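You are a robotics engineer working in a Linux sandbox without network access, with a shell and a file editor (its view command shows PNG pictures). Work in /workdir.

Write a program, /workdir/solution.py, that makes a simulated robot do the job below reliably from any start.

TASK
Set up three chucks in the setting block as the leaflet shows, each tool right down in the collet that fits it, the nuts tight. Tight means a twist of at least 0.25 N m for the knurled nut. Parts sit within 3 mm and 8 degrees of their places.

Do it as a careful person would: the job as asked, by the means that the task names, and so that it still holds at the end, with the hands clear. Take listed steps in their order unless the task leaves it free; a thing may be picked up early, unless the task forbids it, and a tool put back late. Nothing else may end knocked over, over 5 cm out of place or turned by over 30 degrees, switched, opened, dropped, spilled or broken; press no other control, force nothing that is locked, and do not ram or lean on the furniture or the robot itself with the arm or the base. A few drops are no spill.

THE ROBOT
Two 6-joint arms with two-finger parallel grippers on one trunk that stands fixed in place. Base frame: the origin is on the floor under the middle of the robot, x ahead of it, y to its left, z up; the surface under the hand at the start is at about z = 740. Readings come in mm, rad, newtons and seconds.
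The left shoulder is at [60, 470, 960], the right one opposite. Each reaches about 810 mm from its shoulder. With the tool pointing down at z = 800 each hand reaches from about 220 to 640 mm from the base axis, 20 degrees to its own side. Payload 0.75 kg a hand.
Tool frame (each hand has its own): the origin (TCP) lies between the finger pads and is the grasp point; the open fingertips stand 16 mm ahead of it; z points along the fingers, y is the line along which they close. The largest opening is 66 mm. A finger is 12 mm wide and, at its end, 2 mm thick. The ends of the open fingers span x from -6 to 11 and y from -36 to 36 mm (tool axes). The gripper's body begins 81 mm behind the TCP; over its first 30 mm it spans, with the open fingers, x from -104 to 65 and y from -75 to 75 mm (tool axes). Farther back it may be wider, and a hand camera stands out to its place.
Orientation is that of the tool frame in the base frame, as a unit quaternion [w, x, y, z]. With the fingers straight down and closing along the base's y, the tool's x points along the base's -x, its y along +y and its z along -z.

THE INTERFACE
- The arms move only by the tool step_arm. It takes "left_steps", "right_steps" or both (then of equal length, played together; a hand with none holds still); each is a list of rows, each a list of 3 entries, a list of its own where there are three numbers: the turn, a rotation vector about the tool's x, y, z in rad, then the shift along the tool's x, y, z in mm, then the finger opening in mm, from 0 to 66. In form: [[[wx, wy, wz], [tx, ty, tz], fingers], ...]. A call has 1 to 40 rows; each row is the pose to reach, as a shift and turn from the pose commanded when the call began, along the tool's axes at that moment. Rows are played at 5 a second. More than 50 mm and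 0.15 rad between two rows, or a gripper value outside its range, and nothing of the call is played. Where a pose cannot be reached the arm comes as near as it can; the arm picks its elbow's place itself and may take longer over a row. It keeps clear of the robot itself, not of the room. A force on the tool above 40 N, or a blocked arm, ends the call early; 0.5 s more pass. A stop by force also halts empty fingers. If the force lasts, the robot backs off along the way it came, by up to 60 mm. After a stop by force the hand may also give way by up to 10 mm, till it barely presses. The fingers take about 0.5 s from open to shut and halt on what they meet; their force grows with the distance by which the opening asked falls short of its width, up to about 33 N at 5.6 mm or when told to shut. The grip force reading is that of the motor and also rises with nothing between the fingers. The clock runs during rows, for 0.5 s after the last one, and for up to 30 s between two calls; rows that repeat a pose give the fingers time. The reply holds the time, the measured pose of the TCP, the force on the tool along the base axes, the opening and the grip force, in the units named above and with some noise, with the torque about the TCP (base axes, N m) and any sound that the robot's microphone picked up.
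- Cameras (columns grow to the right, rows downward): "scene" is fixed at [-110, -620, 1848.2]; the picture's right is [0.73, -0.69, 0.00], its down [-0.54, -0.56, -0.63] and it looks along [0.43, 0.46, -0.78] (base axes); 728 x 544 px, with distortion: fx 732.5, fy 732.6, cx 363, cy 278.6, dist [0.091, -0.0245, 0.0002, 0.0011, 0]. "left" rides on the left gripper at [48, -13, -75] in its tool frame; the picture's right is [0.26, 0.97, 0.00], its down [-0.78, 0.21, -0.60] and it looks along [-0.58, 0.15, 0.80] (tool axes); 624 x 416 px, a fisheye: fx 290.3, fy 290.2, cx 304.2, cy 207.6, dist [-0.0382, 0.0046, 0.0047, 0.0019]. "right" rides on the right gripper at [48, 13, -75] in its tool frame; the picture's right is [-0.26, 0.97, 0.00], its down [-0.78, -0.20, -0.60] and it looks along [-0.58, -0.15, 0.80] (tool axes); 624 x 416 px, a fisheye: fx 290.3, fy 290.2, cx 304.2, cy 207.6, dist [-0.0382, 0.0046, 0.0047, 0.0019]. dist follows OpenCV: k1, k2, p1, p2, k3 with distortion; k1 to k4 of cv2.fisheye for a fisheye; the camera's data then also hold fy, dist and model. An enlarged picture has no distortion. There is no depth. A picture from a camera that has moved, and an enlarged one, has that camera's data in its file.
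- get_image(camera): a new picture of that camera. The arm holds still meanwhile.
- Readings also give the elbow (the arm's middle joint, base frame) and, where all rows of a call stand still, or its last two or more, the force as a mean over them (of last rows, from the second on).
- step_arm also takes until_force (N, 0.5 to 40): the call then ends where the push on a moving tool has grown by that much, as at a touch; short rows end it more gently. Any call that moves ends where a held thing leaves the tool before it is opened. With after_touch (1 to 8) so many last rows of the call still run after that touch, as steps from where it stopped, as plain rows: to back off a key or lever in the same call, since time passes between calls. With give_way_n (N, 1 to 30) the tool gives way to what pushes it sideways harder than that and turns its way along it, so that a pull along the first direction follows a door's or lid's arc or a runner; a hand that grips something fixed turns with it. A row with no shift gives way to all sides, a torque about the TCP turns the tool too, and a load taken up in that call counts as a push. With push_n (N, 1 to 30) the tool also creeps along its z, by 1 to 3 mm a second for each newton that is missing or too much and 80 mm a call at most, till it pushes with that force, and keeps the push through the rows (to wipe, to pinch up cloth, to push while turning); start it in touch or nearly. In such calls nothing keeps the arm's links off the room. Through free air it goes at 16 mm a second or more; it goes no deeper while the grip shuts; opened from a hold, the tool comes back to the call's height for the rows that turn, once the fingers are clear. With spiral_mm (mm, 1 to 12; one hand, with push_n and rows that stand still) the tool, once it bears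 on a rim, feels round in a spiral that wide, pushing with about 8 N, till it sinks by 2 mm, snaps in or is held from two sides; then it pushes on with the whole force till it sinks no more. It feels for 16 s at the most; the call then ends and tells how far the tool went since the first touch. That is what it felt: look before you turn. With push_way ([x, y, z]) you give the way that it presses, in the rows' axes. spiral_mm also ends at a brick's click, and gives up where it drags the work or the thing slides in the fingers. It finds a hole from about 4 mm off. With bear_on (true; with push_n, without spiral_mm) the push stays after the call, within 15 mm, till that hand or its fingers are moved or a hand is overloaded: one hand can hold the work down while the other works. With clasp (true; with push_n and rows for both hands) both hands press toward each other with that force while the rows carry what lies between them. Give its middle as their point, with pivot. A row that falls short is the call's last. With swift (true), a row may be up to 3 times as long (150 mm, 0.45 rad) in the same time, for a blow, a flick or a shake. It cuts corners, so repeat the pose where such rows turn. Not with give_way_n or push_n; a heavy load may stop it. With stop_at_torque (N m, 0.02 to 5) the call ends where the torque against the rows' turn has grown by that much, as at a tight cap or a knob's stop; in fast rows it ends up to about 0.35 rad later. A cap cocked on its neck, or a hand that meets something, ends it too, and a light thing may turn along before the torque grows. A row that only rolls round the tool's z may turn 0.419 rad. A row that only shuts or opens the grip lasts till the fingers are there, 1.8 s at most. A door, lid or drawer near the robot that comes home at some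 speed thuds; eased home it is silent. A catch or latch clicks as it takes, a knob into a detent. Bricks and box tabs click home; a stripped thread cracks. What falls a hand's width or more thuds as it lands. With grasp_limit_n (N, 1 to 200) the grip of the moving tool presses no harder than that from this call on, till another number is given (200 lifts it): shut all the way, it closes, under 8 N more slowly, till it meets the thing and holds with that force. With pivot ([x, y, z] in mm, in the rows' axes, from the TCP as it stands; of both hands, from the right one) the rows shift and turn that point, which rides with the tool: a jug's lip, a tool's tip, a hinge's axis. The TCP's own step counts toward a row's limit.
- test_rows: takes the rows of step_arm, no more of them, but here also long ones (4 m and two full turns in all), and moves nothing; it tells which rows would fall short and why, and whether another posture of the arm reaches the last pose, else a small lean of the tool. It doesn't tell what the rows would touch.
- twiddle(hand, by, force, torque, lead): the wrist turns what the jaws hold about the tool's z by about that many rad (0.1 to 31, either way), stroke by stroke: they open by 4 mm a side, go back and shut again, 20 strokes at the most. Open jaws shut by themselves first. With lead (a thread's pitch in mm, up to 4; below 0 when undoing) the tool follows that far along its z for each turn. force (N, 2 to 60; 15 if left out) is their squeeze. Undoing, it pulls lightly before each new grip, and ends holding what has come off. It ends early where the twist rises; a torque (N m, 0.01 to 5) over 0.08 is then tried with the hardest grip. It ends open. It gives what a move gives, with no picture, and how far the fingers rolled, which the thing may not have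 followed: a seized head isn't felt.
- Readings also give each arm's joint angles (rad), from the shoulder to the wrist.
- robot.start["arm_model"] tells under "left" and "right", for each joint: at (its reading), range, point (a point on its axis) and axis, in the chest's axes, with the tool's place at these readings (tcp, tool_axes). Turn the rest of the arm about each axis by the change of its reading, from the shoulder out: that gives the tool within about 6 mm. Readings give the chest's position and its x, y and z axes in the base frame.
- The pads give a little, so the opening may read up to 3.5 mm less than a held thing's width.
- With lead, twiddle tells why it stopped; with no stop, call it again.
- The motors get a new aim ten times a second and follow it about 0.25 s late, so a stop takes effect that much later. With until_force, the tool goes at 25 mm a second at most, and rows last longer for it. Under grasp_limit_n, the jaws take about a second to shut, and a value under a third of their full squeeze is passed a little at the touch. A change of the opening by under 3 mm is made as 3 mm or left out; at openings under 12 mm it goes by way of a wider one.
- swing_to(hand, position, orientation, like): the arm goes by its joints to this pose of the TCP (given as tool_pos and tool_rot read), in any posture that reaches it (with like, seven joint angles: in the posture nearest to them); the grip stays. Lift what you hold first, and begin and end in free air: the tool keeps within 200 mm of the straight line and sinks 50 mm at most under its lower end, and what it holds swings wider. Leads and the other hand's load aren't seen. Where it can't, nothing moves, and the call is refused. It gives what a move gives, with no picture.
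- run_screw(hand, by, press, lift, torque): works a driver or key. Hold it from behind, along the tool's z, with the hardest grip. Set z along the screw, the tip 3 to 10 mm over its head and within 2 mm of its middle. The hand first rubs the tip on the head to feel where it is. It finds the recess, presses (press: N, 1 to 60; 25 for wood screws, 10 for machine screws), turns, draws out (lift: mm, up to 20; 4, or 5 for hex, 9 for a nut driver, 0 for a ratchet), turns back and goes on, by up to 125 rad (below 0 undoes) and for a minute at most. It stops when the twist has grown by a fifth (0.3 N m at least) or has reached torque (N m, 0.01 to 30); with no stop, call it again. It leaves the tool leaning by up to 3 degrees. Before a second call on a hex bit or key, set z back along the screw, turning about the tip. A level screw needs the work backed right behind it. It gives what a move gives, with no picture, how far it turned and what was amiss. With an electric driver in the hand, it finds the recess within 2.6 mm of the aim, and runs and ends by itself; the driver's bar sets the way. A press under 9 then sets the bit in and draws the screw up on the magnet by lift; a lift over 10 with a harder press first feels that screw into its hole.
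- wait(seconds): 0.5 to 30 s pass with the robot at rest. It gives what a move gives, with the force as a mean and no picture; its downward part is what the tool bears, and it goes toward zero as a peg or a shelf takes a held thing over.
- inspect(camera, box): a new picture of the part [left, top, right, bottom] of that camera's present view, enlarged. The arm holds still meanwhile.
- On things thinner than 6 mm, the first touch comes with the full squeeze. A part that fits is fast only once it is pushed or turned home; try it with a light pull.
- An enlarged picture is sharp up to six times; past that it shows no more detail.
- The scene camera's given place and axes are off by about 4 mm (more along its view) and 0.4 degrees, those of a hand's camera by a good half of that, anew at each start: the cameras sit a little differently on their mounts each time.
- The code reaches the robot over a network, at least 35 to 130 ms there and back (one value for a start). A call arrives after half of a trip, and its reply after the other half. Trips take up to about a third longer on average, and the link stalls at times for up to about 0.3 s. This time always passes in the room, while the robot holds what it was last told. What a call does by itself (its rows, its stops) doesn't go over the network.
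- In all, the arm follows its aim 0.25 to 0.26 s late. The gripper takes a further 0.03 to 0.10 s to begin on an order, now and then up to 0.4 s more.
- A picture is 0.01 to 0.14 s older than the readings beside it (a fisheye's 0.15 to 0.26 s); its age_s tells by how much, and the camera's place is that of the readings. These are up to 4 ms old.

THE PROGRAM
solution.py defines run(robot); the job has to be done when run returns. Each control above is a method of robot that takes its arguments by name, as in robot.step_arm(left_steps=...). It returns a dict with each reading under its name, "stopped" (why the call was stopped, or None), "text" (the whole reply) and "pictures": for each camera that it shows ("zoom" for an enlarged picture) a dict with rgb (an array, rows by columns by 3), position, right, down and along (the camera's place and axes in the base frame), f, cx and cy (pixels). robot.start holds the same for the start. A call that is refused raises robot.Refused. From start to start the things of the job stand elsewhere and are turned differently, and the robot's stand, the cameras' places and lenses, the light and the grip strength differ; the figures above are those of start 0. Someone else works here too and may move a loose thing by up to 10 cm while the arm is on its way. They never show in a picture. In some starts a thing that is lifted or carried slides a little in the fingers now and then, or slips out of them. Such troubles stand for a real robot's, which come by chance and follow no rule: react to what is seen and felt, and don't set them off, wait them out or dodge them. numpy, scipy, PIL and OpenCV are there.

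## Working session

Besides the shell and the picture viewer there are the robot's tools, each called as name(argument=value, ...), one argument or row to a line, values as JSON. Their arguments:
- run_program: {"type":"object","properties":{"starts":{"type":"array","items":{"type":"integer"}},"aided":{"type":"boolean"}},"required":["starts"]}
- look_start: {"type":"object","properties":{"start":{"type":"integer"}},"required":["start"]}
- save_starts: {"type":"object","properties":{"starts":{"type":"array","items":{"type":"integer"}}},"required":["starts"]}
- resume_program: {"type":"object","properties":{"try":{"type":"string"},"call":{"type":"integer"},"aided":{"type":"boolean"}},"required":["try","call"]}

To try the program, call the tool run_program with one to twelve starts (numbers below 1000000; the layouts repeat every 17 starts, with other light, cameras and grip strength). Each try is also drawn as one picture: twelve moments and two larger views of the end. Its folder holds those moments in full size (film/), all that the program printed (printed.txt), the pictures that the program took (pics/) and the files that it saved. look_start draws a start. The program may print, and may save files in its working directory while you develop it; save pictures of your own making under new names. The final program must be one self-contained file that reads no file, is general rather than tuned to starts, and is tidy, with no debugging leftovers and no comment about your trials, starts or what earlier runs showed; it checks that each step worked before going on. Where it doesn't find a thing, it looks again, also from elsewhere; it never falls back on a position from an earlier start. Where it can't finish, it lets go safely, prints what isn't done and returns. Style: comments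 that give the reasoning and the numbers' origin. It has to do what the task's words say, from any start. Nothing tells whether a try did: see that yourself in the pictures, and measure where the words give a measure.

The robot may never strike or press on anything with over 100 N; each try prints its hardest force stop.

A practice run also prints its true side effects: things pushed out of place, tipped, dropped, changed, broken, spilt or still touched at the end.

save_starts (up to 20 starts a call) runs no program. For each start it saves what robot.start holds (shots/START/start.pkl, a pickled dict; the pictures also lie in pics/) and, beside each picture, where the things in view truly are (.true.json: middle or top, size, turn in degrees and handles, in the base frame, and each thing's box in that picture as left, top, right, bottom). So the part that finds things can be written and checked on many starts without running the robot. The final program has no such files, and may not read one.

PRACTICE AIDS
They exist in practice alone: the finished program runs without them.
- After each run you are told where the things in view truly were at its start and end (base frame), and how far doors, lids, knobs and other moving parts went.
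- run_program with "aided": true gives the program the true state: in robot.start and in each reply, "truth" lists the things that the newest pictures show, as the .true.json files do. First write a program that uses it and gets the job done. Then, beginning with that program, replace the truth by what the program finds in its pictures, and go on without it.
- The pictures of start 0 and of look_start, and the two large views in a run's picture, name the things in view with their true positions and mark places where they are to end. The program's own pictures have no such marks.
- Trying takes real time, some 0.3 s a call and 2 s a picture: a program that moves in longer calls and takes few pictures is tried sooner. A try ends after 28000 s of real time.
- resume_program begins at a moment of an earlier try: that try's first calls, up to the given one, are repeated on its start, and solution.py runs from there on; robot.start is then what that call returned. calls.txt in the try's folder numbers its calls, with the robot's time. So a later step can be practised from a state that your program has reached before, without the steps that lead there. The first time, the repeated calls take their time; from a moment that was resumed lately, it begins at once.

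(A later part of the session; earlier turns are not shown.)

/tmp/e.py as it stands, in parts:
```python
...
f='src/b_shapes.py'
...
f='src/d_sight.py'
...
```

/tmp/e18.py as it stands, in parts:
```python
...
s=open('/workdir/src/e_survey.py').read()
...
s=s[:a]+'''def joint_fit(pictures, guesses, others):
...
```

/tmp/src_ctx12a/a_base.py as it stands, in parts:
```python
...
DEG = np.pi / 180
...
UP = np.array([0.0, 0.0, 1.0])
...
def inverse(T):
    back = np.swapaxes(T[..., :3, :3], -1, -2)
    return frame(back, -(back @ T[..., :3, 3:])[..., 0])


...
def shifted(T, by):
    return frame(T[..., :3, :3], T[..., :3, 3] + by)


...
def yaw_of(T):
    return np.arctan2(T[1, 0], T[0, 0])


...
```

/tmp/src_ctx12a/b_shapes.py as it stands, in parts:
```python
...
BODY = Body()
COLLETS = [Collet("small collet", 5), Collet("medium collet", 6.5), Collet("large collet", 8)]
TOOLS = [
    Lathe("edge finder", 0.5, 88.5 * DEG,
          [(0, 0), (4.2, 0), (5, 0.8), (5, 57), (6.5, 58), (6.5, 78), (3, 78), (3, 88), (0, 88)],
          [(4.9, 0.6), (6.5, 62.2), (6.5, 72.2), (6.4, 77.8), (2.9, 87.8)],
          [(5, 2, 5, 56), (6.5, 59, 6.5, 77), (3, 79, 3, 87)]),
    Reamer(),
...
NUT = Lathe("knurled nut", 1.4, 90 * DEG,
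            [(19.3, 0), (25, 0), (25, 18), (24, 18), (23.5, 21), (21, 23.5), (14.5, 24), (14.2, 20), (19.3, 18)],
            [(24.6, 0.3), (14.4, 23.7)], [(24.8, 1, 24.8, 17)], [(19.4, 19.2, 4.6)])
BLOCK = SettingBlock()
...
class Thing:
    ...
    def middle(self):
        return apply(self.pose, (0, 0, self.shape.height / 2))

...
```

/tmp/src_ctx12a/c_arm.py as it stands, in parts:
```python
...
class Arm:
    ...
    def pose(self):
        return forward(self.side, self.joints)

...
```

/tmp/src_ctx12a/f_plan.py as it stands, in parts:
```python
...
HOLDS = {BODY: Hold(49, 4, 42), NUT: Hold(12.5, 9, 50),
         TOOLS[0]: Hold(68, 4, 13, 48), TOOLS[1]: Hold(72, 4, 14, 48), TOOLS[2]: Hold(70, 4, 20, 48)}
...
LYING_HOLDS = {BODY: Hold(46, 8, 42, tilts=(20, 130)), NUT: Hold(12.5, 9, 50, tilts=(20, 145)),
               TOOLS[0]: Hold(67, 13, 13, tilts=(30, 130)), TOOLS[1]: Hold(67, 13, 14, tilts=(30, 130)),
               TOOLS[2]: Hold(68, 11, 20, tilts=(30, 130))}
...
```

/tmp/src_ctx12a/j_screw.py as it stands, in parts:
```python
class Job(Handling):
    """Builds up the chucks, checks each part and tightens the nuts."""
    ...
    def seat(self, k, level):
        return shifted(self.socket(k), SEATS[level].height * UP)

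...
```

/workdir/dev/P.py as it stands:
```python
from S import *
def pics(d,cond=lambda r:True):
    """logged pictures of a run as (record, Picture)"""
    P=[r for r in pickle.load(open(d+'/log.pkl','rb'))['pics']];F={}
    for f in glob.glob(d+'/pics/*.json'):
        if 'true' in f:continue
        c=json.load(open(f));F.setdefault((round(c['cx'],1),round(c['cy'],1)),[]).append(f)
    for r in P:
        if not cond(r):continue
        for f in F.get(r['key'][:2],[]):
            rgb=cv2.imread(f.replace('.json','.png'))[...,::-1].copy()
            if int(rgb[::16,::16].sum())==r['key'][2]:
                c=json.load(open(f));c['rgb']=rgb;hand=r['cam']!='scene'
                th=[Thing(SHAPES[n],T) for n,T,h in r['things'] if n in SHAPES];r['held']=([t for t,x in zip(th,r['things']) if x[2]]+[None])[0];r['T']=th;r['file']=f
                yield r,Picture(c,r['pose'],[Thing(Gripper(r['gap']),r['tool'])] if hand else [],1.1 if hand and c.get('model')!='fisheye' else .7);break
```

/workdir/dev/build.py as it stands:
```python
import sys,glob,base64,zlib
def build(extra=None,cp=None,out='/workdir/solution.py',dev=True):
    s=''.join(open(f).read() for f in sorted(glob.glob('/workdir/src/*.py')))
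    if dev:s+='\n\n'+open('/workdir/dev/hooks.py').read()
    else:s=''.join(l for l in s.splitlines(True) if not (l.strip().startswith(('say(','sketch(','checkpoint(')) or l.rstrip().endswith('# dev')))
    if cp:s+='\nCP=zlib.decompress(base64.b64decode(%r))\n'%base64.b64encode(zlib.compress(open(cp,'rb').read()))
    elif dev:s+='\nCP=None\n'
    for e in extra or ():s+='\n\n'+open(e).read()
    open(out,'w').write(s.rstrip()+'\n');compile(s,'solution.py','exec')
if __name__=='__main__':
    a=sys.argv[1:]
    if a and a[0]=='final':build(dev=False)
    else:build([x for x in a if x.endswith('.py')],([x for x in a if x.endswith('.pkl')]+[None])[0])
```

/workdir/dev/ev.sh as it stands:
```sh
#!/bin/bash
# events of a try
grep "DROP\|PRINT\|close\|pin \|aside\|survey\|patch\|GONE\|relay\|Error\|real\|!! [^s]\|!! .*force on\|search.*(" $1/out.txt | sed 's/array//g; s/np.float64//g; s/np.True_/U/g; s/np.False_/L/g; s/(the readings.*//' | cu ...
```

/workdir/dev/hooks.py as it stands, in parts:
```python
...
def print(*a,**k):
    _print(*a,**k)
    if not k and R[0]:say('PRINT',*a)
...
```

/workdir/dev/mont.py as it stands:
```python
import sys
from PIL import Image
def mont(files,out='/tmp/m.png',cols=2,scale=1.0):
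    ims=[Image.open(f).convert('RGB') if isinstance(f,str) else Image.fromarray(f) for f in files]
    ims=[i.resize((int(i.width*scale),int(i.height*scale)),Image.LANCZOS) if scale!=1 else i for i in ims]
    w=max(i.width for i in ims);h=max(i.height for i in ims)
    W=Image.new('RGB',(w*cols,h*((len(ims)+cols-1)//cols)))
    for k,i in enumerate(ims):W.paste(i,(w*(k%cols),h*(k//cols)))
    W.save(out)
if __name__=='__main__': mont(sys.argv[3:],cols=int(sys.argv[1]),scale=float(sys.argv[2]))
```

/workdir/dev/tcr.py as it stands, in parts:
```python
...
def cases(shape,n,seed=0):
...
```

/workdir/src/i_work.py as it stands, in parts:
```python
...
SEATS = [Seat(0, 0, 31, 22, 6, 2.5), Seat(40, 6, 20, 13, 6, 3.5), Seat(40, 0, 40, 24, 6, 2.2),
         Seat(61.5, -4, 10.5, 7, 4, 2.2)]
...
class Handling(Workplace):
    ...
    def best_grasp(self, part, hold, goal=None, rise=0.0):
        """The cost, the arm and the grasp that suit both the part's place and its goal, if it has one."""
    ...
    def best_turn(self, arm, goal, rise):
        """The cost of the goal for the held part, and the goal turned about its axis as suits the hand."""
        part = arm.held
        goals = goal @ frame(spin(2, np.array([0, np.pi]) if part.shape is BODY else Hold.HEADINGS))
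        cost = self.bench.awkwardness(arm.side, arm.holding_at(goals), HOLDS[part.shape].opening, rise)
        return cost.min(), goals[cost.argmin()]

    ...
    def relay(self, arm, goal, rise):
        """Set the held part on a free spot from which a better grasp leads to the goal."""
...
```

```bash
cd /workdir/dev && cat > trel.py <<'E'
# offline: does a toppled part get to the block by picks and relays?
from tcr import *
import builtins
class MA:
    def __init__(s,side):s.side=side;s.held=None
    def holding_at(s,pose):return pose@inverse(s.held.in_hand)
globals()['say']=lambda *a:None
import S;S.say=lambda *a:None
def plan(p,b):
    J=Job.__new__(Job);J.arms=[MA('right'),MA('left')];J.bench=b;J.misses=[];J.first_things=b.things;J.stacks=[[],[],[]]
    J.block=[t for t in b.things if t.shape is BLOCK][0]
    level=0 if p.shape is BODY else 1 if p.shape in COLLETS else 3 if p.shape is NUT else 2
    k=int(abs(p.middle[0]*10))%3;seat=SEATS[level];pose=J.seat(k,level);goal=shifted(pose,seat.short*UP);rise=(seat.depth if level<3 else 75)+30
    log=[]
    def set_down(arm,pose,seat):
        p.pose=pose;p.in_hand=None;arm.held=None;log.append('up' if p.upright else 'lay')
    J.set_down=set_down
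    for n in range(5):
        upright=p.upright
        hold=(HOLDS if upright else LYING_HOLDS)[p.shape]
        if p.shape is BODY:p.yaw_known=True
        c,arm,g=J.best_grasp(p,hold,goal,rise)
        if not np.isfinite(c):return log+['CRAMPED']
        log.append('%s%.0f(%.1f)'%(arm.side[0],np.arccos(-g[2,2])/DEG,c))
        p.in_hand=inverse(g);p.home=p.pose;arm.held=p;arm.hold=hold
        cost,turned=J.best_turn(arm,goal,rise)
        if cost<(15 if p.shape in TOOLS else 0 if not upright else 10 if n else 4):return log+['IN %.1f'%cost]
        try:J.relay(arm,goal,rise)
        except Trouble as t:return log+['TROUBLE '+str(t)]
    return log+['LOOP']
shape={'b':BODY,'c':COLLETS[1],'t':TOOLS[0],'r':TOOLS[1],'n':NUT}[sys.argv[1]]
for p,b in cases(shape,int(sys.argv[2]),5)[2*(shape is BODY):]:
    at=p.middle[:2].round();y=yaw_of(p.pose)/DEG;t=time.time()
    print(at,round(y),plan(p,b),'%.0fs'%(time.time()-t),flush=True)
E
ls /tmp/c_040* ; (timeout 500 python3 trel.py b 32 > /tmp/rb.txt 2>&1 &) ; timeout 500 python3 trel.py t 24 > /tmp/rt.txt 2>&1; sleep 20; cat /tmp/rb.txt /tmp/rt.txt
```

```text
/tmp/c_040_start58.pkl
/tmp/c_040_start60.pkl
[ 485. -192.] -40 ['r55(0.4)', 'up', 'r30(0.5)', 'IN 0.2'] 13s
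[ 377. -110.] -74 ['r55(0.7)', 'up', 'r20(0.4)', 'IN 0.1'] 16s
[ 577. -245.] 157 ['CRAMPED'] 1s
[ 455. -145.] 34 ['CRAMPED'] 1s
[ 574. -240.] 160 ['r70(1.8)', 'IN 0.7'] 1s
[ 461. -119.] 146 ['r70(3.9)', 'IN 2.1'] 1s
[ 504. -266.] 145 ['CRAMPED'] 1s
[ 474. -164.] 91 ['CRAMPED'] 1s
[ 649. -274.] -68 ['r100(7.6)', 'IN 2.0'] 1s
[ 575. -111.] 143 ['CRAMPED'] 1s
[ 505. -140.] 7 ['CRAMPED'] 1s
[ 528. -209.] -174 ['CRAMPED'] 1s
[403. -27.] 120 ['r85(3.2)', 'IN 1.2'] 1s
[ 594. -235.] -166 ['CRAMPED'] 1s
[ 494. -316.] 23 ['CRAMPED'] 1s
[ 548. -200.] 42 ['CRAMPED'] 1s
[ 584. -283.] 6 ['r90(4.8)', 'IN 1.5'] 1s
[391. -73.] -82 ['CRAMPED'] 1s
[ 420. -188.] 0 ['CRAMPED'] 1s
[ 488. -143.] -76 ['r85(2.3)', 'IN 1.2'] 1s
[ 490. -243.] 33 ['CRAMPED'] 1s
[ 543. -467.] -147 ['r45(1.7)', 'IN 0.1'] 1s
[ 646. -208.] -52 ['CRAMPED'] 0s
[ 434. -104.] 130 ['CRAMPED'] 1s
[ 516. -270.] 22 ['r80(2.4)', 'IN 1.0'] 1s
[ 447. -378.] -17 ['CRAMPED'] 1s
```

```bash
sleep 240; cat /tmp/rb.txt
```

```text
[ 485. -192.] -40 ['r55(0.4)', 'up', 'r30(0.5)', 'IN 0.2'] 13s
[ 377. -110.] -74 ['r55(0.7)', 'up', 'r20(0.4)', 'IN 0.1'] 16s
[368. 124.] 179 ['l55(0.6)', 'up', 'r30(0.5)', 'IN 0.2'] 12s
[628.  12.] 16 ['CRAMPED'] 0s
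[554. 228.] -5 ['l100(8.2)', 'lay', 'r50(0.2)', 'up', 'r25(0.4)', 'IN 0.1'] 22s
[469.  73.] -69 ['CRAMPED'] 1s
[623. -80.] -67 ['CRAMPED'] 0s
[461.  -0.] 105 ['r105(8.4)', 'lay', 'r50(0.2)', 'up', 'l20(0.4)', 'IN 0.1'] 24s
[ 440. -135.] -178 ['r50(0.2)', 'up', 'r30(0.5)', 'IN 0.2'] 8s
[ 622. -144.] -37 ['r105(11.2)', 'lay', 'l50(0.2)', 'up', 'r20(0.4)', 'IN 0.1'] 19s
[635. -12.] 160 ['CRAMPED'] 0s
[ 643. -129.] -24 ['r100(9.7)', 'lay', 'r50(0.2)', 'up', 'r20(0.4)', 'IN 0.1'] 21s
[679. -76.] 82 ['CRAMPED'] 0s
[ 471. -187.] 0 ['r55(0.6)', 'up', 'r25(0.4)', 'IN 0.1'] 10s
[405. -50.] 116 ['l45(0.6)', 'up', 'l40(0.7)', 'IN 0.2'] 11s
[403.  79.] -172 ['l50(0.2)', 'up', 'r30(0.4)', 'IN 0.2'] 12s
[400.   5.] 69 ['l50(0.2)', 'up', 'r20(0.4)', 'IN 0.1'] 13s
[405. 109.] -21 ['l55(1.0)', 'up', 'l20(0.4)', 'IN 0.1'] 13s
[407.   5.] 142 ['l50(0.2)', 'up', 'r30(0.5)', 'IN 0.2'] 15s
[ 639. -112.] -128 ['r45(1.7)', 'up', 'r20(0.4)', 'IN 0.1'] 11s
[406. -28.] -178 ['r50(0.2)', 'up', 'r20(0.4)', 'IN 0.1'] 19s
[444. -27.] -176 ['r50(0.4)', 'up', 'r35(0.5)', 'IN 0.2'] 16s
[ 613. -176.] 95 ['CRAMPED'] 0s
[404. -32.] -176 ['r50(0.2)', 'up', 'r35(0.5)', 'IN 0.2'] 14s
```

```bash
cd /workdir && pkill -f trel.py; python3 dev/build.py
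```

```text
(no output)
```

run_program(
  starts=[157,145,200,201,202,203,204,205,206,207,208,209],
)

```text
start 157: the program ran to its end; ended at 1471 s after 772 calls; force stops 0; side effects: none; picture: runs/048_start157/film.png
truly, at the start (base frame, mm): chuck body middle [499.0, 304.0, 773.0], turned -114.0 degrees; small collet middle [339.0, 172.0, 760.0], turned -15.0 degrees; edge finder middle [453.0, -229.0, 790.0], turned -60.0 degrees; chuck body middle [386.0, 87.0, 773.0], turned 53.0 degrees; medium collet middle [425.0, 249.0, 760.0], turned -2.0 degrees; reamer middle [405.0, -256.0, 794.0], turned -60.0 degrees; chuck body middle [388.0, -18.0, 773.0], turned 83.0 degrees; large collet middle [281.0, 78.0, 760.0], turned 83.0 degrees; test bar middle [501.0, -201.0, 788.0], turned -60.0 degrees; knurled nut middle [278.0, -15.0, 752.0], turned -94.0 degrees; knurled nut middle [375.0, -112.0, 752.0], turned -66.0 degrees; knurled nut middle [302.0, -230.0, 752.0], turned -94.0 degrees; chuck block middle [475.0, 182.0, 755.0], turned -90.0 degrees; locking pin middle [350.0, 366.0, 764.0], turned -90.0 degrees; pin rest middle [350.0, 355.0, 752.0], turned -90.0 degrees; letter h type middle [363.0, 481.0, 767.0], turned -90.0 degrees
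truly, at the end (base frame, mm): chuck body middle [490.0, 66.0, 783.0], turned -91.0 degrees; small collet middle [490.0, 66.0, 810.0], turned -105.0 degrees; edge finder middle [490.0, 66.0, 834.0], turned -125.0 degrees; chuck body middle [490.0, -9.0, 783.0], turned 89.0 degrees; medium collet middle [490.0, -10.0, 810.0], turned 89.0 degrees; reamer middle [490.0, -9.0, 838.0], turned 1.0 degrees; chuck body middle [490.0, -85.0, 783.0], turned 87.0 degrees; large collet middle [490.0, -85.0, 810.0], turned -3.0 degrees; test bar middle [491.0, -85.0, 832.0], turned -143.0 degrees; knurled nut middle [490.0, 66.0, 819.0], turned -16.0 degrees; knurled nut middle [490.0, -9.0, 819.0], turned -92.0 degrees; knurled nut middle [490.0, -85.0, 819.0], turned 172.0 degrees; bush plate middle [300.0, -445.0, 759.0], turned -90.0 degrees; locator screw middle [408.0, -375.0, 767.0], turned -90.0 degrees; screw block middle [408.0, -375.0, 754.0], turned -90.0 degrees; tool block middle [452.0, -230.0, 757.0], turned -61.0 degrees
All three chucks are set up and tight.

start 145: the program ran to its end; ended at 1339 s after 730 calls; force stops 0; side effects: none; picture: runs/048_start145/film.png
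truly, at the start (base frame, mm): chuck body middle [619.0, -102.0, 773.0], turned -42.0 degrees; small collet middle [315.0, -22.0, 760.0], turned 74.0 degrees; edge finder middle [559.0, -365.0, 790.0], turned -67.0 degrees; chuck body middle [416.0, -204.0, 773.0], turned -122.0 degrees; medium collet middle [347.0, 64.0, 760.0], turned -51.0 degrees; reamer middle [508.0, -386.0, 794.0], turned -67.0 degrees; chuck body middle [452.0, 102.0, 773.0], turned 172.0 degrees; large collet middle [414.0, -114.0, 760.0], turned -110.0 degrees; test bar middle [609.0, -344.0, 788.0], turned -67.0 degrees; knurled nut middle [336.0, -142.0, 752.0], turned 132.0 degrees; knurled nut middle [399.0, -348.0, 752.0], turned 108.0 degrees; knurled nut middle [324.0, -398.0, 752.0], turned -87.0 degrees; locking pin middle [400.0, 216.0, 764.0], turned -90.0 degrees; chuck block middle [503.0, 55.0, 755.0], turned -96.0 degrees; pin rest middle [400.0, 205.0, 752.0], turned -90.0 degrees; letter t type middle [367.0, 331.0, 767.0], turned -90.0 degrees
truly, at the end (base frame, mm): chuck body middle [540.0, -160.0, 783.0], turned -89.0 degrees; small collet middle [540.0, -85.0, 810.0], turned 129.0 degrees; edge finder middle [540.0, -85.0, 834.0], turned 22.0 degrees; chuck body middle [540.0, -235.0, 783.0], turned -92.0 degrees; medium collet middle [539.0, -160.0, 810.0], turned -52.0 degrees; reamer middle [539.0, -160.0, 838.0], turned 176.0 degrees; chuck body middle [540.0, -85.0, 783.0], turned 87.0 degrees; large collet middle [540.0, -235.0, 810.0], turned 76.0 degrees; test bar middle [541.0, -235.0, 832.0], turned -135.0 degrees; knurled nut middle [540.0, -85.0, 819.0], turned 115.0 degrees; knurled nut middle [540.0, -160.0, 819.0], turned 49.0 degrees; knurled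 nut middle [540.0, -235.0, 819.0], turned 170.0 degrees
T2: the chuck body's flats are not clear
All three chucks are set up and tight.

start 200: the program ran to its end; ended at 1361 s after 723 calls; force stops 0; side effects: none; picture: runs/048_start200/film.png
truly, at the start (base frame, mm): chuck body middle [363.0, 193.0, 773.0], turned -77.0 degrees; small collet middle [525.0, 115.0, 760.0], turned -9.0 degrees; edge finder middle [538.0, -233.0, 790.0], turned -102.0 degrees; chuck body middle [570.0, 275.0, 773.0], turned 43.0 degrees; medium collet middle [315.0, 21.0, 760.0], turned 101.0 degrees; reamer middle [484.0, -221.0, 794.0], turned -102.0 degrees; chuck body middle [616.0, -40.0, 773.0], turned 153.0 degrees; large collet middle [393.0, 64.0, 760.0], turned 2.0 degrees; test bar middle [592.0, -244.0, 788.0], turned -102.0 degrees; knurled nut middle [395.0, -4.0, 752.0], turned -82.0 degrees; knurled nut middle [366.0, -98.0, 752.0], turned -113.0 degrees; knurled nut middle [374.0, -230.0, 752.0], turned 89.0 degrees; locking pin middle [400.0, 366.0, 764.0], turned -90.0 degrees; pin rest middle [400.0, 355.0, 752.0], turned -90.0 degrees; letter h type middle [413.0, 481.0, 767.0], turned -90.0 degrees; chuck block middle [525.0, 182.0, 755.0], turned -90.0 degrees
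truly, at the end (base frame, mm): chuck body middle [540.0, -10.0, 783.0], turned 87.0 degrees; small collet middle [540.0, 65.0, 810.0], turned 23.0 degrees; edge finder middle [540.0, 66.0, 834.0], turned -136.0 degrees; chuck body middle [540.0, 65.0, 783.0], turned 89.0 degrees; medium collet middle [540.0, -10.0, 810.0], turned 28.0 degrees; reamer middle [540.0, -9.0, 838.0], turned -40.0 degrees; chuck body middle [540.0, -85.0, 783.0], turned 90.0 degrees; large collet middle [540.0, -85.0, 810.0], turned -32.0 degrees; test bar middle [539.0, -85.0, 832.0], turned -65.0 degrees; knurled nut middle [540.0, 65.0, 819.0], turned -48.0 degrees; knurled nut middle [540.0, -10.0, 819.0], turned -130.0 degrees; knurled nut middle [540.0, -85.0, 819.0], turned 5.0 degrees; bush plate middle [350.0, -445.0, 759.0], turned -90.0 degrees
All three chucks are set up and tight.

start 201: the program ran to its end; ended at 1610 s after 795 calls; force stops 0; side effects: none; picture: runs/048_start201/film.png
truly, at the start (base frame, mm): chuck body middle [399.0, -151.0, 773.0], turned -22.0 degrees; small collet middle [325.0, 38.0, 760.0], turned 98.0 degrees; edge finder middle [517.0, -300.0, 790.0], turned -77.0 degrees; chuck body middle [574.0, -121.0, 773.0], turned 156.0 degrees; medium collet middle [271.0, -34.0, 760.0], turned 104.0 degrees; reamer middle [463.0, -312.0, 794.0], turned -77.0 degrees; chuck body middle [571.0, 13.0, 773.0], turned 10.0 degrees; large collet middle [385.0, 8.0, 760.0], turned 157.0 degrees; test bar middle [571.0, -288.0, 788.0], turned -77.0 degrees; knurled nut middle [312.0, -104.0, 752.0], turned 9.0 degrees; knurled nut middle [277.0, -226.0, 752.0], turned -86.0 degrees; knurled nut middle [275.0, -340.0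, 752.0], turned 151.0 degrees; chuck block middle [475.0, 82.0, 755.0], turned -90.0 degrees; locking pin middle [350.0, 266.0, 764.0], turned -90.0 degrees; tool block middle [517.0, -300.0, 757.0], turned -77.0 degrees; pin rest middle [350.0, 255.0, 752.0], turned -90.0 degrees
truly, at the end (base frame, mm): chuck body middle [490.0, -185.0, 783.0], turned 89.0 degrees; small collet middle [490.0, -35.0, 810.0], turned 86.0 degrees; edge finder middle [490.0, -34.0, 834.0], turned 24.0 degrees; chuck body middle [490.0, -110.0, 783.0], turned 91.0 degrees; medium collet middle [489.0, -110.0, 810.0], turned -2.0 degrees; reamer middle [489.0, -110.0, 838.0], turned -132.0 degrees; chuck body middle [490.0, -35.0, 783.0], turned 87.0 degrees; large collet middle [490.0, -185.0, 810.0], turned 152.0 degrees; test bar middle [490.0, -184.0, 832.0], turned -177.0 degrees; knurled nut middle [490.0, -35.0, 819.0], turned -6.0 degrees; knurled nut middle [490.0, -185.0, 819.0], turned -24.0 degrees; knurled nut middle [490.0, -110.0, 819.0], turned -85.0 degrees; locking pin middle [350.0, 266.0, 764.0], turned -90.0 degrees; letter t type middle [317.0, 381.0, 767.0], turned -90.0 degrees; pin rest middle [350.0, 255.0, 752.0], turned -90.0 degrees
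All three chucks are set up and tight.

start 202: the program ran to its end; ended at 1840 s after 899 calls; force stops 0; side effects: none; picture: runs/048_start202/film.png
truly, at the start (base frame, mm): chuck body middle [495.0, 90.0, 773.0], turned -6.0 degrees; small collet middle [305.0, -51.0, 760.0], turned 9.0 degrees; edge finder middle [477.0, -366.0, 790.0], turned -79.0 degrees; chuck body middle [615.0, -89.0, 773.0], turned -55.0 degrees; medium collet middle [466.0, -79.0, 760.0], turned 111.0 degrees; reamer middle [423.0, -376.0, 794.0], turned -79.0 degrees; chuck body middle [384.0, -58.0, 773.0], turned 91.0 degrees; large collet middle [339.0, 16.0, 760.0], turned 154.0 degrees; test bar middle [531.0, -356.0, 788.0], turned -79.0 degrees; knurled nut middle [411.0, -144.0, 752.0], turned -98.0 degrees; knurled nut middle [450.0, -270.0, 752.0], turned -147.0 degrees; knurled nut middle [339.0, -320.0, 752.0], turned 149.0 degrees; locking pin middle [400.0, 216.0, 764.0], turned -90.0 degrees; pin rest middle [400.0, 205.0, 752.0], turned -90.0 degrees; chuck block middle [525.0, 32.0, 755.0], turned -90.0 degrees; letter t type middle [367.0, 331.0, 767.0], turned -90.0 degrees
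truly, at the end (base frame, mm): chuck body middle [540.0, -85.0, 783.0], turned -93.0 degrees; small collet middle [540.0, -85.0, 810.0], turned -48.0 degrees; edge finder middle [540.0, -85.0, 834.0], turned 16.0 degrees; chuck body middle [540.0, -235.0, 783.0], turned -91.0 degrees; medium collet middle [540.0, -160.0, 810.0], turned 111.0 degrees; reamer middle [541.0, -160.0, 838.0], turned -25.0 degrees; chuck body middle [540.0, -160.0, 783.0], turned 90.0 degrees; large collet middle [540.0, -234.0, 810.0], turned 155.0 degrees; test bar middle [541.0, -234.0, 832.0], turned 179.0 degrees; knurled nut middle [540.0, -85.0, 819.0], turned -117.0 degrees; knurled nut middle [540.0, -160.0, 819.0], turned -172.0 degrees; knurled nut middle [540.0, -235.0, 819.0], turned 22.0 degrees
T1: the small collet slipped out of the fingers
T2: no hand can take the reamer where it is
T2: the reamer has slid in the fingers
T2: the reamer is not where it was
T2: the knurled nut slipped out of the fingers
All three chucks are set up and tight.

start 203: the program ran to its end; ended at 1482 s after 804 calls; force stops 0; side effects: none; picture: runs/048_start203/film.png
truly, at the start (base frame, mm): chuck body middle [603.0, 155.0, 773.0], turned 132.0 degrees; small collet middle [527.0, -112.0, 760.0], turned -76.0 degrees; edge finder middle [626.0, -323.0, 790.0], turned -89.0 degrees; chuck body middle [460.0, -104.0, 773.0], turned -85.0 degrees; medium collet middle [494.0, -11.0, 760.0], turned 45.0 degrees; reamer middle [571.0, -324.0, 794.0], turned -89.0 degrees; chuck body middle [460.0, 151.0, 773.0], turned 51.0 degrees; large collet middle [410.0, 14.0, 760.0], turned 3.0 degrees; test bar middle [681.0, -323.0, 788.0], turned -89.0 degrees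; knurled nut middle [364.0, -60.0, 752.0], turned 140.0 degrees; knurled nut middle [388.0, -175.0, 752.0], turned -23.0 degrees; knurled nut middle [501.0, -249.0, 752.0], turned 126.0 degrees; locking pin middle [450.0, 266.0, 764.0], turned -90.0 degrees; pin rest middle [450.0, 255.0, 752.0], turned -90.0 degrees; chuck block middle [575.0, 82.0, 755.0], turned -90.0 degrees; letter t type middle [417.0, 381.0, 767.0], turned -90.0 degrees
truly, at the end (base frame, mm): chuck body middle [590.0, -35.0, 783.0], turned -94.0 degrees; small collet middle [590.0, -34.0, 810.0], turned -32.0 degrees; edge finder middle [591.0, -34.0, 834.0], turned -128.0 degrees; chuck body middle [590.0, -185.0, 783.0], turned -91.0 degrees; medium collet middle [590.0, -111.0, 810.0], turned 34.0 degrees; reamer middle [590.0, -111.0, 838.0], turned -1.0 degrees; chuck body middle [590.0, -110.0, 783.0], turned 86.0 degrees; large collet middle [590.0, -185.0, 810.0], turned -25.0 degrees; test bar middle [590.0, -185.0, 832.0], turned -108.0 degrees; knurled nut middle [590.0, -35.0, 819.0], turned -3.0 degrees; knurled nut middle [590.0, -110.0, 819.0], turned -131.0 degrees; knurled nut middle [590.0, -185.0, 819.0], turned 60.0 degrees
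All three chucks are set up and tight.

start 204: the program ran to its end; ended at 1304 s after 712 calls; force stops 0; side effects: none; picture: runs/048_start204/film.png
truly, at the start (base frame, mm): chuck body middle [366.0, -28.0, 773.0], turned 127.0 degrees; small collet middle [253.0, 115.0, 760.0], turned -25.0 degrees; edge finder middle [498.0, -332.0, 790.0], turned -99.0 degrees; chuck body middle [484.0, 56.0, 773.0], turned 146.0 degrees; medium collet middle [329.0, 114.0, 760.0], turned -135.0 degrees; reamer middle [444.0, -323.0, 794.0], turned -99.0 degrees; chuck body middle [404.0, -114.0, 773.0], turned 67.0 degrees; large collet middle [261.0, 13.0, 760.0], turned 49.0 degrees; test bar middle [552.0, -341.0, 788.0], turned -99.0 degrees; knurled nut middle [333.0, -126.0, 752.0], turned -95.0 degrees; knurled nut middle [336.0, -236.0, 752.0], turned 63.0 degrees; knurled nut middle [274.0, -337.0, 752.0], turned -81.0 degrees; locking pin middle [350.0, 266.0, 764.0], turned -90.0 degrees; chuck block middle [479.0, 100.0, 755.0], turned -83.0 degrees; pin rest middle [350.0, 255.0, 752.0], turned -90.0 degrees; letter t type middle [317.0, 381.0, 767.0], turned -90.0 degrees
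truly, at the end (base frame, mm): chuck body middle [490.0, -110.0, 783.0], turned 89.0 degrees; small collet middle [490.0, -34.0, 810.0], turned -96.0 degrees; edge finder middle [489.0, -34.0, 834.0], turned -158.0 degrees; chuck body middle [490.0, -35.0, 783.0], turned 91.0 degrees; medium collet middle [490.0, -110.0, 810.0], turned -139.0 degrees; reamer middle [490.0, -109.0, 838.0], turned 169.0 degrees; chuck body middle [490.0, -185.0, 783.0], turned -87.0 degrees; large collet middle [491.0, -185.0, 810.0], turned -122.0 degrees; test bar middle [491.0, -185.0, 832.0], turned -175.0 degrees; knurled nut middle [490.0, -35.0, 819.0], turned -110.0 degrees; knurled nut middle [490.0, -110.0, 819.0], turned -58.0 degrees; knurled nut middle [490.0, -185.0, 819.0], turned 130.0 degrees; locking pin middle [350.0, 266.0, 764.0], turned -90.0 degrees; letter t type middle [317.0, 381.0, 767.0], turned -90.0 degrees; pin rest middle [350.0, 255.0, 752.0], turned -90.0 degrees
T3: the chuck body is not where it was
All three chucks are set up and tight.

start 205: the program ran to its end; ended at 1567 s after 829 calls; force stops 0; side effects: none; picture: runs/048_start205/film.png
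truly, at the start (base frame, mm): chuck body middle [481.0, -145.0, 773.0], turned -8.0 degrees; small collet middle [439.0, 70.0, 760.0], turned -79.0 degrees; edge finder middle [507.0, -313.0, 790.0], turned -115.0 degrees; chuck body middle [539.0, 196.0, 773.0], turned -88.0 degrees; medium collet middle [368.0, 52.0, 760.0], turned 75.0 degrees; reamer middle [457.0, -290.0, 794.0], turned -115.0 degrees; chuck body middle [620.0, 207.0, 773.0], turned -138.0 degrees; large collet middle [482.0, -81.0, 760.0], turned 17.0 degrees; test bar middle [556.0, -337.0, 788.0], turned -115.0 degrees; knurled nut middle [411.0, -117.0, 752.0], turned 4.0 degrees; knurled nut middle [369.0, -232.0, 752.0], turned 63.0 degrees; knurled nut middle [373.0, -339.0, 752.0], turned -54.0 degrees; locking pin middle [450.0, 266.0, 764.0], turned -90.0 degrees; pin rest middle [450.0, 255.0, 752.0], turned -90.0 degrees; chuck block middle [575.0, 82.0, 755.0], turned -90.0 degrees; letter t type middle [417.0, 381.0, 767.0], turned -90.0 degrees
truly, at the end (base frame, mm): chuck body middle [590.0, -185.0, 783.0], turned -90.0 degrees; small collet middle [590.0, -35.0, 810.0], turned -122.0 degrees; edge finder middle [590.0, -35.0, 834.0], turned -142.0 degrees; chuck body middle [590.0, -110.0, 783.0], turned -94.0 degrees; medium collet middle [590.0, -110.0, 810.0], turned 20.0 degrees; reamer middle [590.0, -110.0, 838.0], turned -164.0 degrees; chuck body middle [590.0, -35.0, 783.0], turned 87.0 degrees; large collet middle [589.0, -185.0, 810.0], turned 38.0 degrees; test bar middle [589.0, -185.0, 832.0], turned -137.0 degrees; knurled nut middle [590.0, -35.0, 819.0], turned -128.0 degrees; knurled nut middle [590.0, -110.0, 819.0], turned -53.0 degrees; knurled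 nut middle [590.0, -185.0, 819.0], turned -139.0 degrees
T1: the chuck body's flats are not clear
All three chucks are set up and tight.

start 206: the program ran to its end; ended at 1406 s after 795 calls; force stops 0; side effects: none; picture: runs/048_start206/film.png
truly, at the start (base frame, mm): chuck body middle [602.0, 43.0, 773.0], turned 144.0 degrees; small collet middle [458.0, 104.0, 760.0], turned 34.0 degrees; edge finder middle [543.0, -201.0, 790.0], turned -70.0 degrees; chuck body middle [597.0, 272.0, 773.0], turned -84.0 degrees; medium collet middle [330.0, 214.0, 760.0], turned 8.0 degrees; reamer middle [492.0, -220.0, 794.0], turned -70.0 degrees; chuck body middle [481.0, 266.0, 773.0], turned 106.0 degrees; large collet middle [436.0, 5.0, 760.0], turned -156.0 degrees; test bar middle [595.0, -182.0, 788.0], turned -70.0 degrees; knurled nut middle [325.0, 24.0, 752.0], turned -61.0 degrees; knurled nut middle [385.0, -61.0, 752.0], turned -94.0 degrees; knurled nut middle [373.0, -149.0, 752.0], turned 47.0 degrees; locking pin middle [400.0, 366.0, 764.0], turned -90.0 degrees; pin rest middle [400.0, 355.0, 752.0], turned -90.0 degrees; chuck block middle [525.0, 182.0, 755.0], turned -90.0 degrees; tool block middle [543.0, -201.0, 757.0], turned -70.0 degrees
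truly, at the end (base frame, mm): chuck body middle [540.0, -85.0, 783.0], turned 87.0 degrees; small collet middle [539.0, 65.0, 810.0], turned 87.0 degrees; edge finder middle [540.0, 64.0, 834.0], turned -106.0 degrees; chuck body middle [540.0, 65.0, 783.0], turned -90.0 degrees; medium collet middle [540.0, -9.0, 810.0], turned -60.0 degrees; reamer middle [540.0, -9.0, 838.0], turned -14.0 degrees; chuck body middle [540.0, -10.0, 783.0], turned 89.0 degrees; large collet middle [540.0, -85.0, 810.0], turned -179.0 degrees; test bar middle [540.0, -85.0, 832.0], turned -67.0 degrees; knurled nut middle [540.0, 65.0, 819.0], turned -113.0 degrees; knurled nut middle [540.0, -10.0, 819.0], turned -107.0 degrees; knurled nut middle [540.0, -85.0, 819.0], turned 66.0 degrees
All three chucks are set up and tight.

start 207: the program ran to its end; ended at 1930 s after 979 calls; force stops 0; side effects: none; picture: runs/048_start207/film.png
truly, at the start (base frame, mm): chuck body middle [405.0, -23.0, 773.0], turned 90.0 degrees; small collet middle [393.0, 135.0, 760.0], turned -159.0 degrees; edge finder middle [504.0, -170.0, 790.0], turned -59.0 degrees; chuck body middle [423.0, 43.0, 773.0], turned -157.0 degrees; medium collet middle [322.0, 160.0, 760.0], turned 94.0 degrees; reamer middle [457.0, -198.0, 794.0], turned -59.0 degrees; chuck body middle [624.0, -51.0, 773.0], turned 43.0 degrees; large collet middle [343.0, 211.0, 760.0], turned 8.0 degrees; test bar middle [551.0, -141.0, 788.0], turned -59.0 degrees; knurled nut middle [304.0, -18.0, 752.0], turned -81.0 degrees; knurled nut middle [363.0, -92.0, 752.0], turned -1.0 degrees; knurled nut middle [337.0, -186.0, 752.0], turned -28.0 degrees; chuck block middle [525.0, 232.0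, 755.0], turned -90.0 degrees; locking pin middle [400.0, 416.0, 764.0], turned -90.0 degrees; tool block middle [504.0, -170.0, 757.0], turned -59.0 degrees; pin rest middle [400.0, 405.0, 752.0], turned -90.0 degrees
truly, at the end (base frame, mm): chuck body middle [540.0, 40.0, 783.0], turned 88.0 degrees; small collet middle [540.0, 115.0, 810.0], turned -87.0 degrees; edge finder middle [540.0, 116.0, 834.0], turned -106.0 degrees; chuck body middle [540.0, 115.0, 783.0], turned -91.0 degrees; medium collet middle [540.0, 40.0, 810.0], turned 54.0 degrees; reamer middle [540.0, 41.0, 838.0], turned -82.0 degrees; chuck body middle [540.0, -35.0, 783.0], turned 87.0 degrees; large collet middle [540.0, -35.0, 810.0], turned -127.0 degrees; test bar middle [540.0, -36.0, 832.0], turned -87.0 degrees; knurled nut middle [540.0, 115.0, 819.0], turned -14.0 degrees; knurled nut middle [540.0, 40.0, 819.0], turned 14.0 degrees; knurled nut middle [540.0, -35.0, 819.0], turned -116.0 degrees
T2: the medium collet slipped out of the fingers
T2: the medium collet slipped out of the fingers
T3: the large collet slipped out of the fingers
All three chucks are set up and tight.

start 208: the program ran to its end; ended at 1390 s after 723 calls; force stops 0; side effects: none; picture: runs/048_start208/film.png
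truly, at the start (base frame, mm): chuck body middle [499.0, 304.0, 773.0], turned -114.0 degrees; small collet middle [339.0, 172.0, 760.0], turned -15.0 degrees; edge finder middle [453.0, -229.0, 790.0], turned -60.0 degrees; chuck body middle [386.0, 87.0, 773.0], turned 53.0 degrees; medium collet middle [425.0, 249.0, 760.0], turned -2.0 degrees; reamer middle [405.0, -256.0, 794.0], turned -60.0 degrees; chuck body middle [388.0, -18.0, 773.0], turned 83.0 degrees; large collet middle [281.0, 78.0, 760.0], turned 83.0 degrees; test bar middle [501.0, -201.0, 788.0], turned -60.0 degrees; knurled nut middle [278.0, -15.0, 752.0], turned -94.0 degrees; knurled nut middle [375.0, -112.0, 752.0], turned -66.0 degrees; knurled nut middle [302.0, -230.0, 752.0], turned -94.0 degrees; locking pin middle [350.0, 366.0, 764.0], turned -90.0 degrees; pin rest middle [350.0, 355.0, 752.0], turned -90.0 degrees; chuck block middle [475.0, 182.0, 755.0], turned -90.0 degrees; letter h type middle [363.0, 481.0, 767.0], turned -90.0 degrees
truly, at the end (base frame, mm): chuck body middle [490.0, 66.0, 783.0], turned 87.0 degrees; small collet middle [490.0, 65.0, 810.0], turned 77.0 degrees; edge finder middle [490.0, 65.0, 834.0], turned -134.0 degrees; chuck body middle [490.0, -9.0, 783.0], turned 90.0 degrees; medium collet middle [490.0, -9.0, 810.0], turned -124.0 degrees; reamer middle [489.0, -9.0, 838.0], turned 22.0 degrees; chuck body middle [490.0, -85.0, 783.0], turned 91.0 degrees; large collet middle [489.0, -84.0, 810.0], turned -4.0 degrees; test bar middle [489.0, -84.0, 832.0], turned -105.0 degrees; knurled nut middle [490.0, 66.0, 819.0], turned -22.0 degrees; knurled nut middle [490.0, -9.0, 819.0], turned -91.0 degrees; knurled nut middle [490.0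, -85.0, 819.0], turned 174.0 degrees; bush plate middle [300.0, -445.0, 759.0], turned -90.0 degrees; locator screw middle [408.0, -375.0, 767.0], turned -90.0 degrees; screw block middle [408.0, -375.0, 754.0], turned -90.0 degrees; tool block middle [451.0, -229.0, 757.0], turned -60.0 degrees
T1: the small collet is not where it was
All three chucks are set up and tight.

start 209: the program ran to its end; ended at 1228 s after 679 calls; force stops 0; side effects: none; picture: runs/048_start209/film.png
truly, at the start (base frame, mm): chuck body middle [277.0, 97.0, 773.0], turned -63.0 degrees; small collet middle [276.0, -66.0, 760.0], turned 134.0 degrees; edge finder middle [494.0, -422.0, 790.0], turned -102.0 degrees; chuck body middle [395.0, -194.0, 773.0], turned 124.0 degrees; medium collet middle [408.0, 84.0, 760.0], turned 156.0 degrees; reamer middle [440.0, -410.0, 794.0], turned -102.0 degrees; chuck body middle [533.0, 27.0, 773.0], turned -44.0 degrees; large collet middle [379.0, -119.0, 760.0], turned 117.0 degrees; test bar middle [547.0, -434.0, 788.0], turned -102.0 degrees; knurled nut middle [283.0, -148.0, 752.0], turned -172.0 degrees; knurled nut middle [337.0, -283.0, 752.0], turned -146.0 degrees; knurled nut middle [293.0, -418.0, 752.0], turned -111.0 degrees; tool block middle [494.0, -422.0, 757.0], turned -102.0 degrees; locking pin middle [350.0, 166.0, 764.0], turned -90.0 degrees; pin rest middle [350.0, 155.0, 752.0], turned -90.0 degrees; locator screw middle [408.0, -575.0, 767.0], turned -90.0 degrees
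truly, at the end (base frame, mm): chuck body middle [490.0, -135.0, 783.0], turned -92.0 degrees; small collet middle [490.0, -136.0, 810.0], turned -56.0 degrees; edge finder middle [491.0, -136.0, 834.0], turned -13.0 degrees; chuck body middle [490.0, -285.0, 783.0], turned 91.0 degrees; medium collet middle [490.0, -209.0, 810.0], turned 152.0 degrees; reamer middle [489.0, -209.0, 838.0], turned 177.0 degrees; chuck body middle [490.0, -210.0, 783.0], turned -91.0 degrees; large collet middle [490.0, -286.0, 810.0], turned 115.0 degrees; test bar middle [490.0, -286.0, 832.0], turned -168.0 degrees; knurled nut middle [490.0, -135.0, 819.0], turned 60.0 degrees; knurled nut middle [490.0, -210.0, 819.0], turned -18.0 degrees; knurled nut middle [490.0, -285.0, 819.0], turned -132.0 degrees; letter t type middle [317.0, 281.0, 767.0], turned -90.0 degrees; letter x type middle [317.0, 327.0, 767.0], turned -90.0 degrees; type block middle [340.0, 350.0, 748.0], turned -90.0 degrees; letter h type middle [363.0, 281.0, 767.0], turned -90.0 degrees
All three chucks are set up and tight.
```

```bash
cd /workdir; for s in 145 205 202 204 207 208; do echo == $s; dev/ev.sh runs/048_start$s 150; done
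```

```text
== 145
[51 123] survey [('chuck bl', 498.0, 49.0), ('tool blo', 554.0, -369.0), ('edge fin', 554.0, -368.0), ('reamer', 504.0, -389.0), ('test bar', 605.0, -
[131 270] PRINT T2: the chuck body's flats are not clear
[730 1339] PRINT All three chucks are set up and tight.
[730 1339] real 1945.1604051589966
== 205
[53 172] close large collet [480.2  -77.13 760.28] 0 79 97
[56 176] survey [('chuck bl', 572.0, 86.0), ('tool blo', 505.0, -311.0), ('edge fin', 506.0, -310.0), ('reamer', 456.0, -287.0), ('test bar', 556.0, -
[62 190] PRINT T1: the chuck body's flats are not clear
[72 203] relay 1.1711087988587179 [390. -10. 740.] 105.0 0.0
[148 320] relay 0.31050368458641536 [390. -10. 740.] 0.0 0.0
[829 1567] PRINT All three chucks are set up and tight.
[829 1567] real 2138.3970334529877
== 202
[49 152] close chuck body [616.74 -86.75 771.91] 0 106 126
[51 185] search [ 460. -390.  740.] [('reamer', ([ 425., -374.,  794.]), U)]
[55 189] survey [('chuck bl', 526.0, 31.0), ('tool blo', 478.0, -365.0), ('edge fin', 478.0, -365.0), ('test bar', 532.0, -355.0), ('knurled ', 341.0,
[221 391] PRINT T1: the small collet slipped out of the fingers
[230 405] close small collet [360.1  -78.69 760.23] 0 20 92
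[232 410] close medium collet [369.06 -88.97 759.37] 0 12 92
[235 420] close small collet [692.12 244.66 760.23] 0 35 92
[238 426] close large collet [692.28 252.9  759.45] 0 31 94
[241 437] close small collet [350.72  -9.94 760.23] 0 5 90
[243 442] close medium collet [330.48  -0.31 759.73] 0 26 91
[243 442] patch [351. -75. 765.] 0.57389104
[252 467] pin medium collet [350.46 -61.68 753.17] 81 194 250
[252 467] patch [ 351. -103.  765.] 0.14151774
[261 522] pin reamer [419.28 -77.5  802.41] 121 50 201
[261 522] patch [ 519. -221.  765.] 0.09599336
[270 575] pin reamer [ 447.62 -218.88  791.12] 115 50 112
[270 575] patch [ 519. -149.  765.] 0.09599336
[278 623] pin reamer [558.06 -95.84 846.42] 27 60 152
[278 623] patch [519. -81. 765.] 0.09599336
[286 670] pin reamer [ 477.48 -136.76  761.93] 71 58 145
[286 670] patch [ 575. -149.  765.] 0.09599336
[293 721] pin reamer [ 577.15 -154.9   762.58] 89 90 162
[293 721] survey [('small co', 350.0, -62.0, 'lying'), ('reamer', 577.0, -155.0, 'lying')]
[301 763] relay 0.3488211175832023 [350. -90. 740.] 0.0 0.0
[439 941] PRINT T2: no hand can take the reamer where it is
[448 975] close reamer [ 423.75 -374.86  822.06] 0 44 73
[448 975] survey [('reamer', 424.0, -375.0)]
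[456 986] PRINT T2: the reamer has slid in the fingers
[479 1016] PRINT T2: the reamer is not where it was
[485 1023] survey [('reamer', 424.0, -374.0)]
[692 1384] PRINT T2: the knurled nut slipped out of the fingers
[703 1401] close knurled nut [ 472.24 -236.97  752.87] 0 41 44
[703 1401] survey [('knurled ', 472.0, -237.0)]
[899 1840] PRINT All three chucks are set up and tight.
[899 1840] real 2903.972157239914
== 204
[52 129] survey [('chuck bl', 478.0, 100.0), ('tool blo', 496.0, -332.0), ('edge fin', 496.0, -332.0), ('reamer', 443.0, -321.0), ('test bar', 551.0, 
[172 310] PRINT T3: the chuck body is not where it was
[180 323] close chuck body [369.29 -22.87 772.06] 0 95 113
[180 323] survey [('chuck bo', 369.0, -23.0)]
[712 1304] PRINT All three chucks are set up and tight.
[712 1304] real 1869.7079365253448
== 207
[52 164] close large collet [342.18 213.52 760.33] 0 57 93
[55 169] survey [('chuck bl', 522.0, 231.0), ('tool blo', 502.0, -169.0), ('edge fin', 502.0, -169.0), ('reamer', 456.0, -197.0), ('test bar', 549.0, 
[215 384] PRINT T2: the medium collet slipped out of the fingers
[226 399] close large collet [341.78 213.91 759.86] 0 54 93
[229 407] close medium collet [340.63 214.31 760.8 ] 0 73 93
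[232 421] close large collet [ 691.25 -381.84  759.3 ] 0 44 97
[235 426] close large collet [ 698.   -388.14  760.29] 0 38 94
[238 431] close large collet [ 675.8  -346.05  759.35] 0 36 97
[241 435] close large collet [ 686.72 -351.74  759.44] 0 39 94
[241 435] patch [421. 125. 765.] 0.37252796
[250 465] pin medium collet [425.51 154.58 758.54] 180 186 260
[250 465] survey [('reamer', 456.0, -197.0), ('large co', 341.0, 214.0), ('medium c', 426.0, 155.0, 'lying')]
[260 509] relay 15.334494391045919 [332.89  80.12 751.36] -66.23486958414081 81.0
[287 565] relay 0.4438949858034046 [350.  90. 740.] 95.0 0.0
[311 617] PRINT T2: the medium collet slipped out of the fingers
[322 632] close medium collet [342.23 213.58 759.99] 0 51 91
[325 639] close large collet [341.15 214.63 760.38] 0 71 95
[328 646] close medium collet [341.52 214.   759.3 ] 0 40 59
[331 654] close large collet [341.21 214.6  760.44] 0 68 91
[334 668] close large collet [ 690.74 -388.9   759.91] 0 41 98
[337 673] close large collet [ 697.54 -386.67  760.6 ] 0 45 94
[340 678] close large collet [ 675.53 -346.09  759.4 ] 0 35 97
[343 683] close small collet [ 686.01 -351.38  760.21] 0 39 91
[343 683] patch [311.  63. 765.] 0.51736414
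[352 711] pin large collet [314.86  78.5  754.38] 81 213 280
[352 711] survey [('reamer', 456.0, -197.0), ('large co', 341.0, 215.0), ('medium c', 315.0, 79.0, 'lying')]
[361 753] relay 15.008166178061241 [332.1   81.65 751.36] 21.975637251511767 81.0
[387 808] relay 0.4378384521956148 [350.  90. 740.] 0.0 0.0
[441 896] PRINT T3: the large collet slipped out of the fingers
[452 916] close large collet [ 691.1  -381.63  759.86] 0 38 97
[455 920] close large collet [ 697.36 -386.68  760.55] 0 40 94
[458 926] close large collet [ 675.43 -345.87  759.97] 0 35 97
[461 930] close small collet [ 685.66 -351.33  760.43] 0 39 91
[464 941] close medium collet [441.46 143.53 760.33] 0 16 74
[466 945] close large collet [455.14 140.39 759.8 ] 0 22 94
[466 945] patch [453. 129. 765.] 0.56686664
[475 968] pin medium collet [455.6  149.32 753.37] 81 192 277
[475 968] survey [('reamer', 456.0, -197.0), ('large co', 456.0, 149.0, 'lying')]
[483 1012] relay 0.4859599018818104 [350.  50. 740.] 0.0 0.0
[979 1930] PRINT All three chucks are set up and tight.
[979 1930] real 2634.216272354126
== 208
[49 172] close chuck body [387.74  91.52 772.49] 0 73 101
[52 181] close chuck body [389.75 -14.24 772.01] 0 89 114
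[55 191] close chuck body [496.6  310.33 771.65] 0 73 101
[59 198] survey [('chuck bl', 475.0, 184.0), ('tool blo', 455.0, -228.0), ('edge fin', 456.0, -227.0), ('reamer', 409.0, -254.0), ('test bar', 504.0, 
[182 392] PRINT T1: the small collet is not where it was
[190 407] close small collet [313.6  241.48 759.51] 0 60 91
[190 407] survey [('small co', 314.0, 241.0)]
[723 1390] PRINT All three chucks are set up and tight.
[723 1390] real 1929.2366032600403
```

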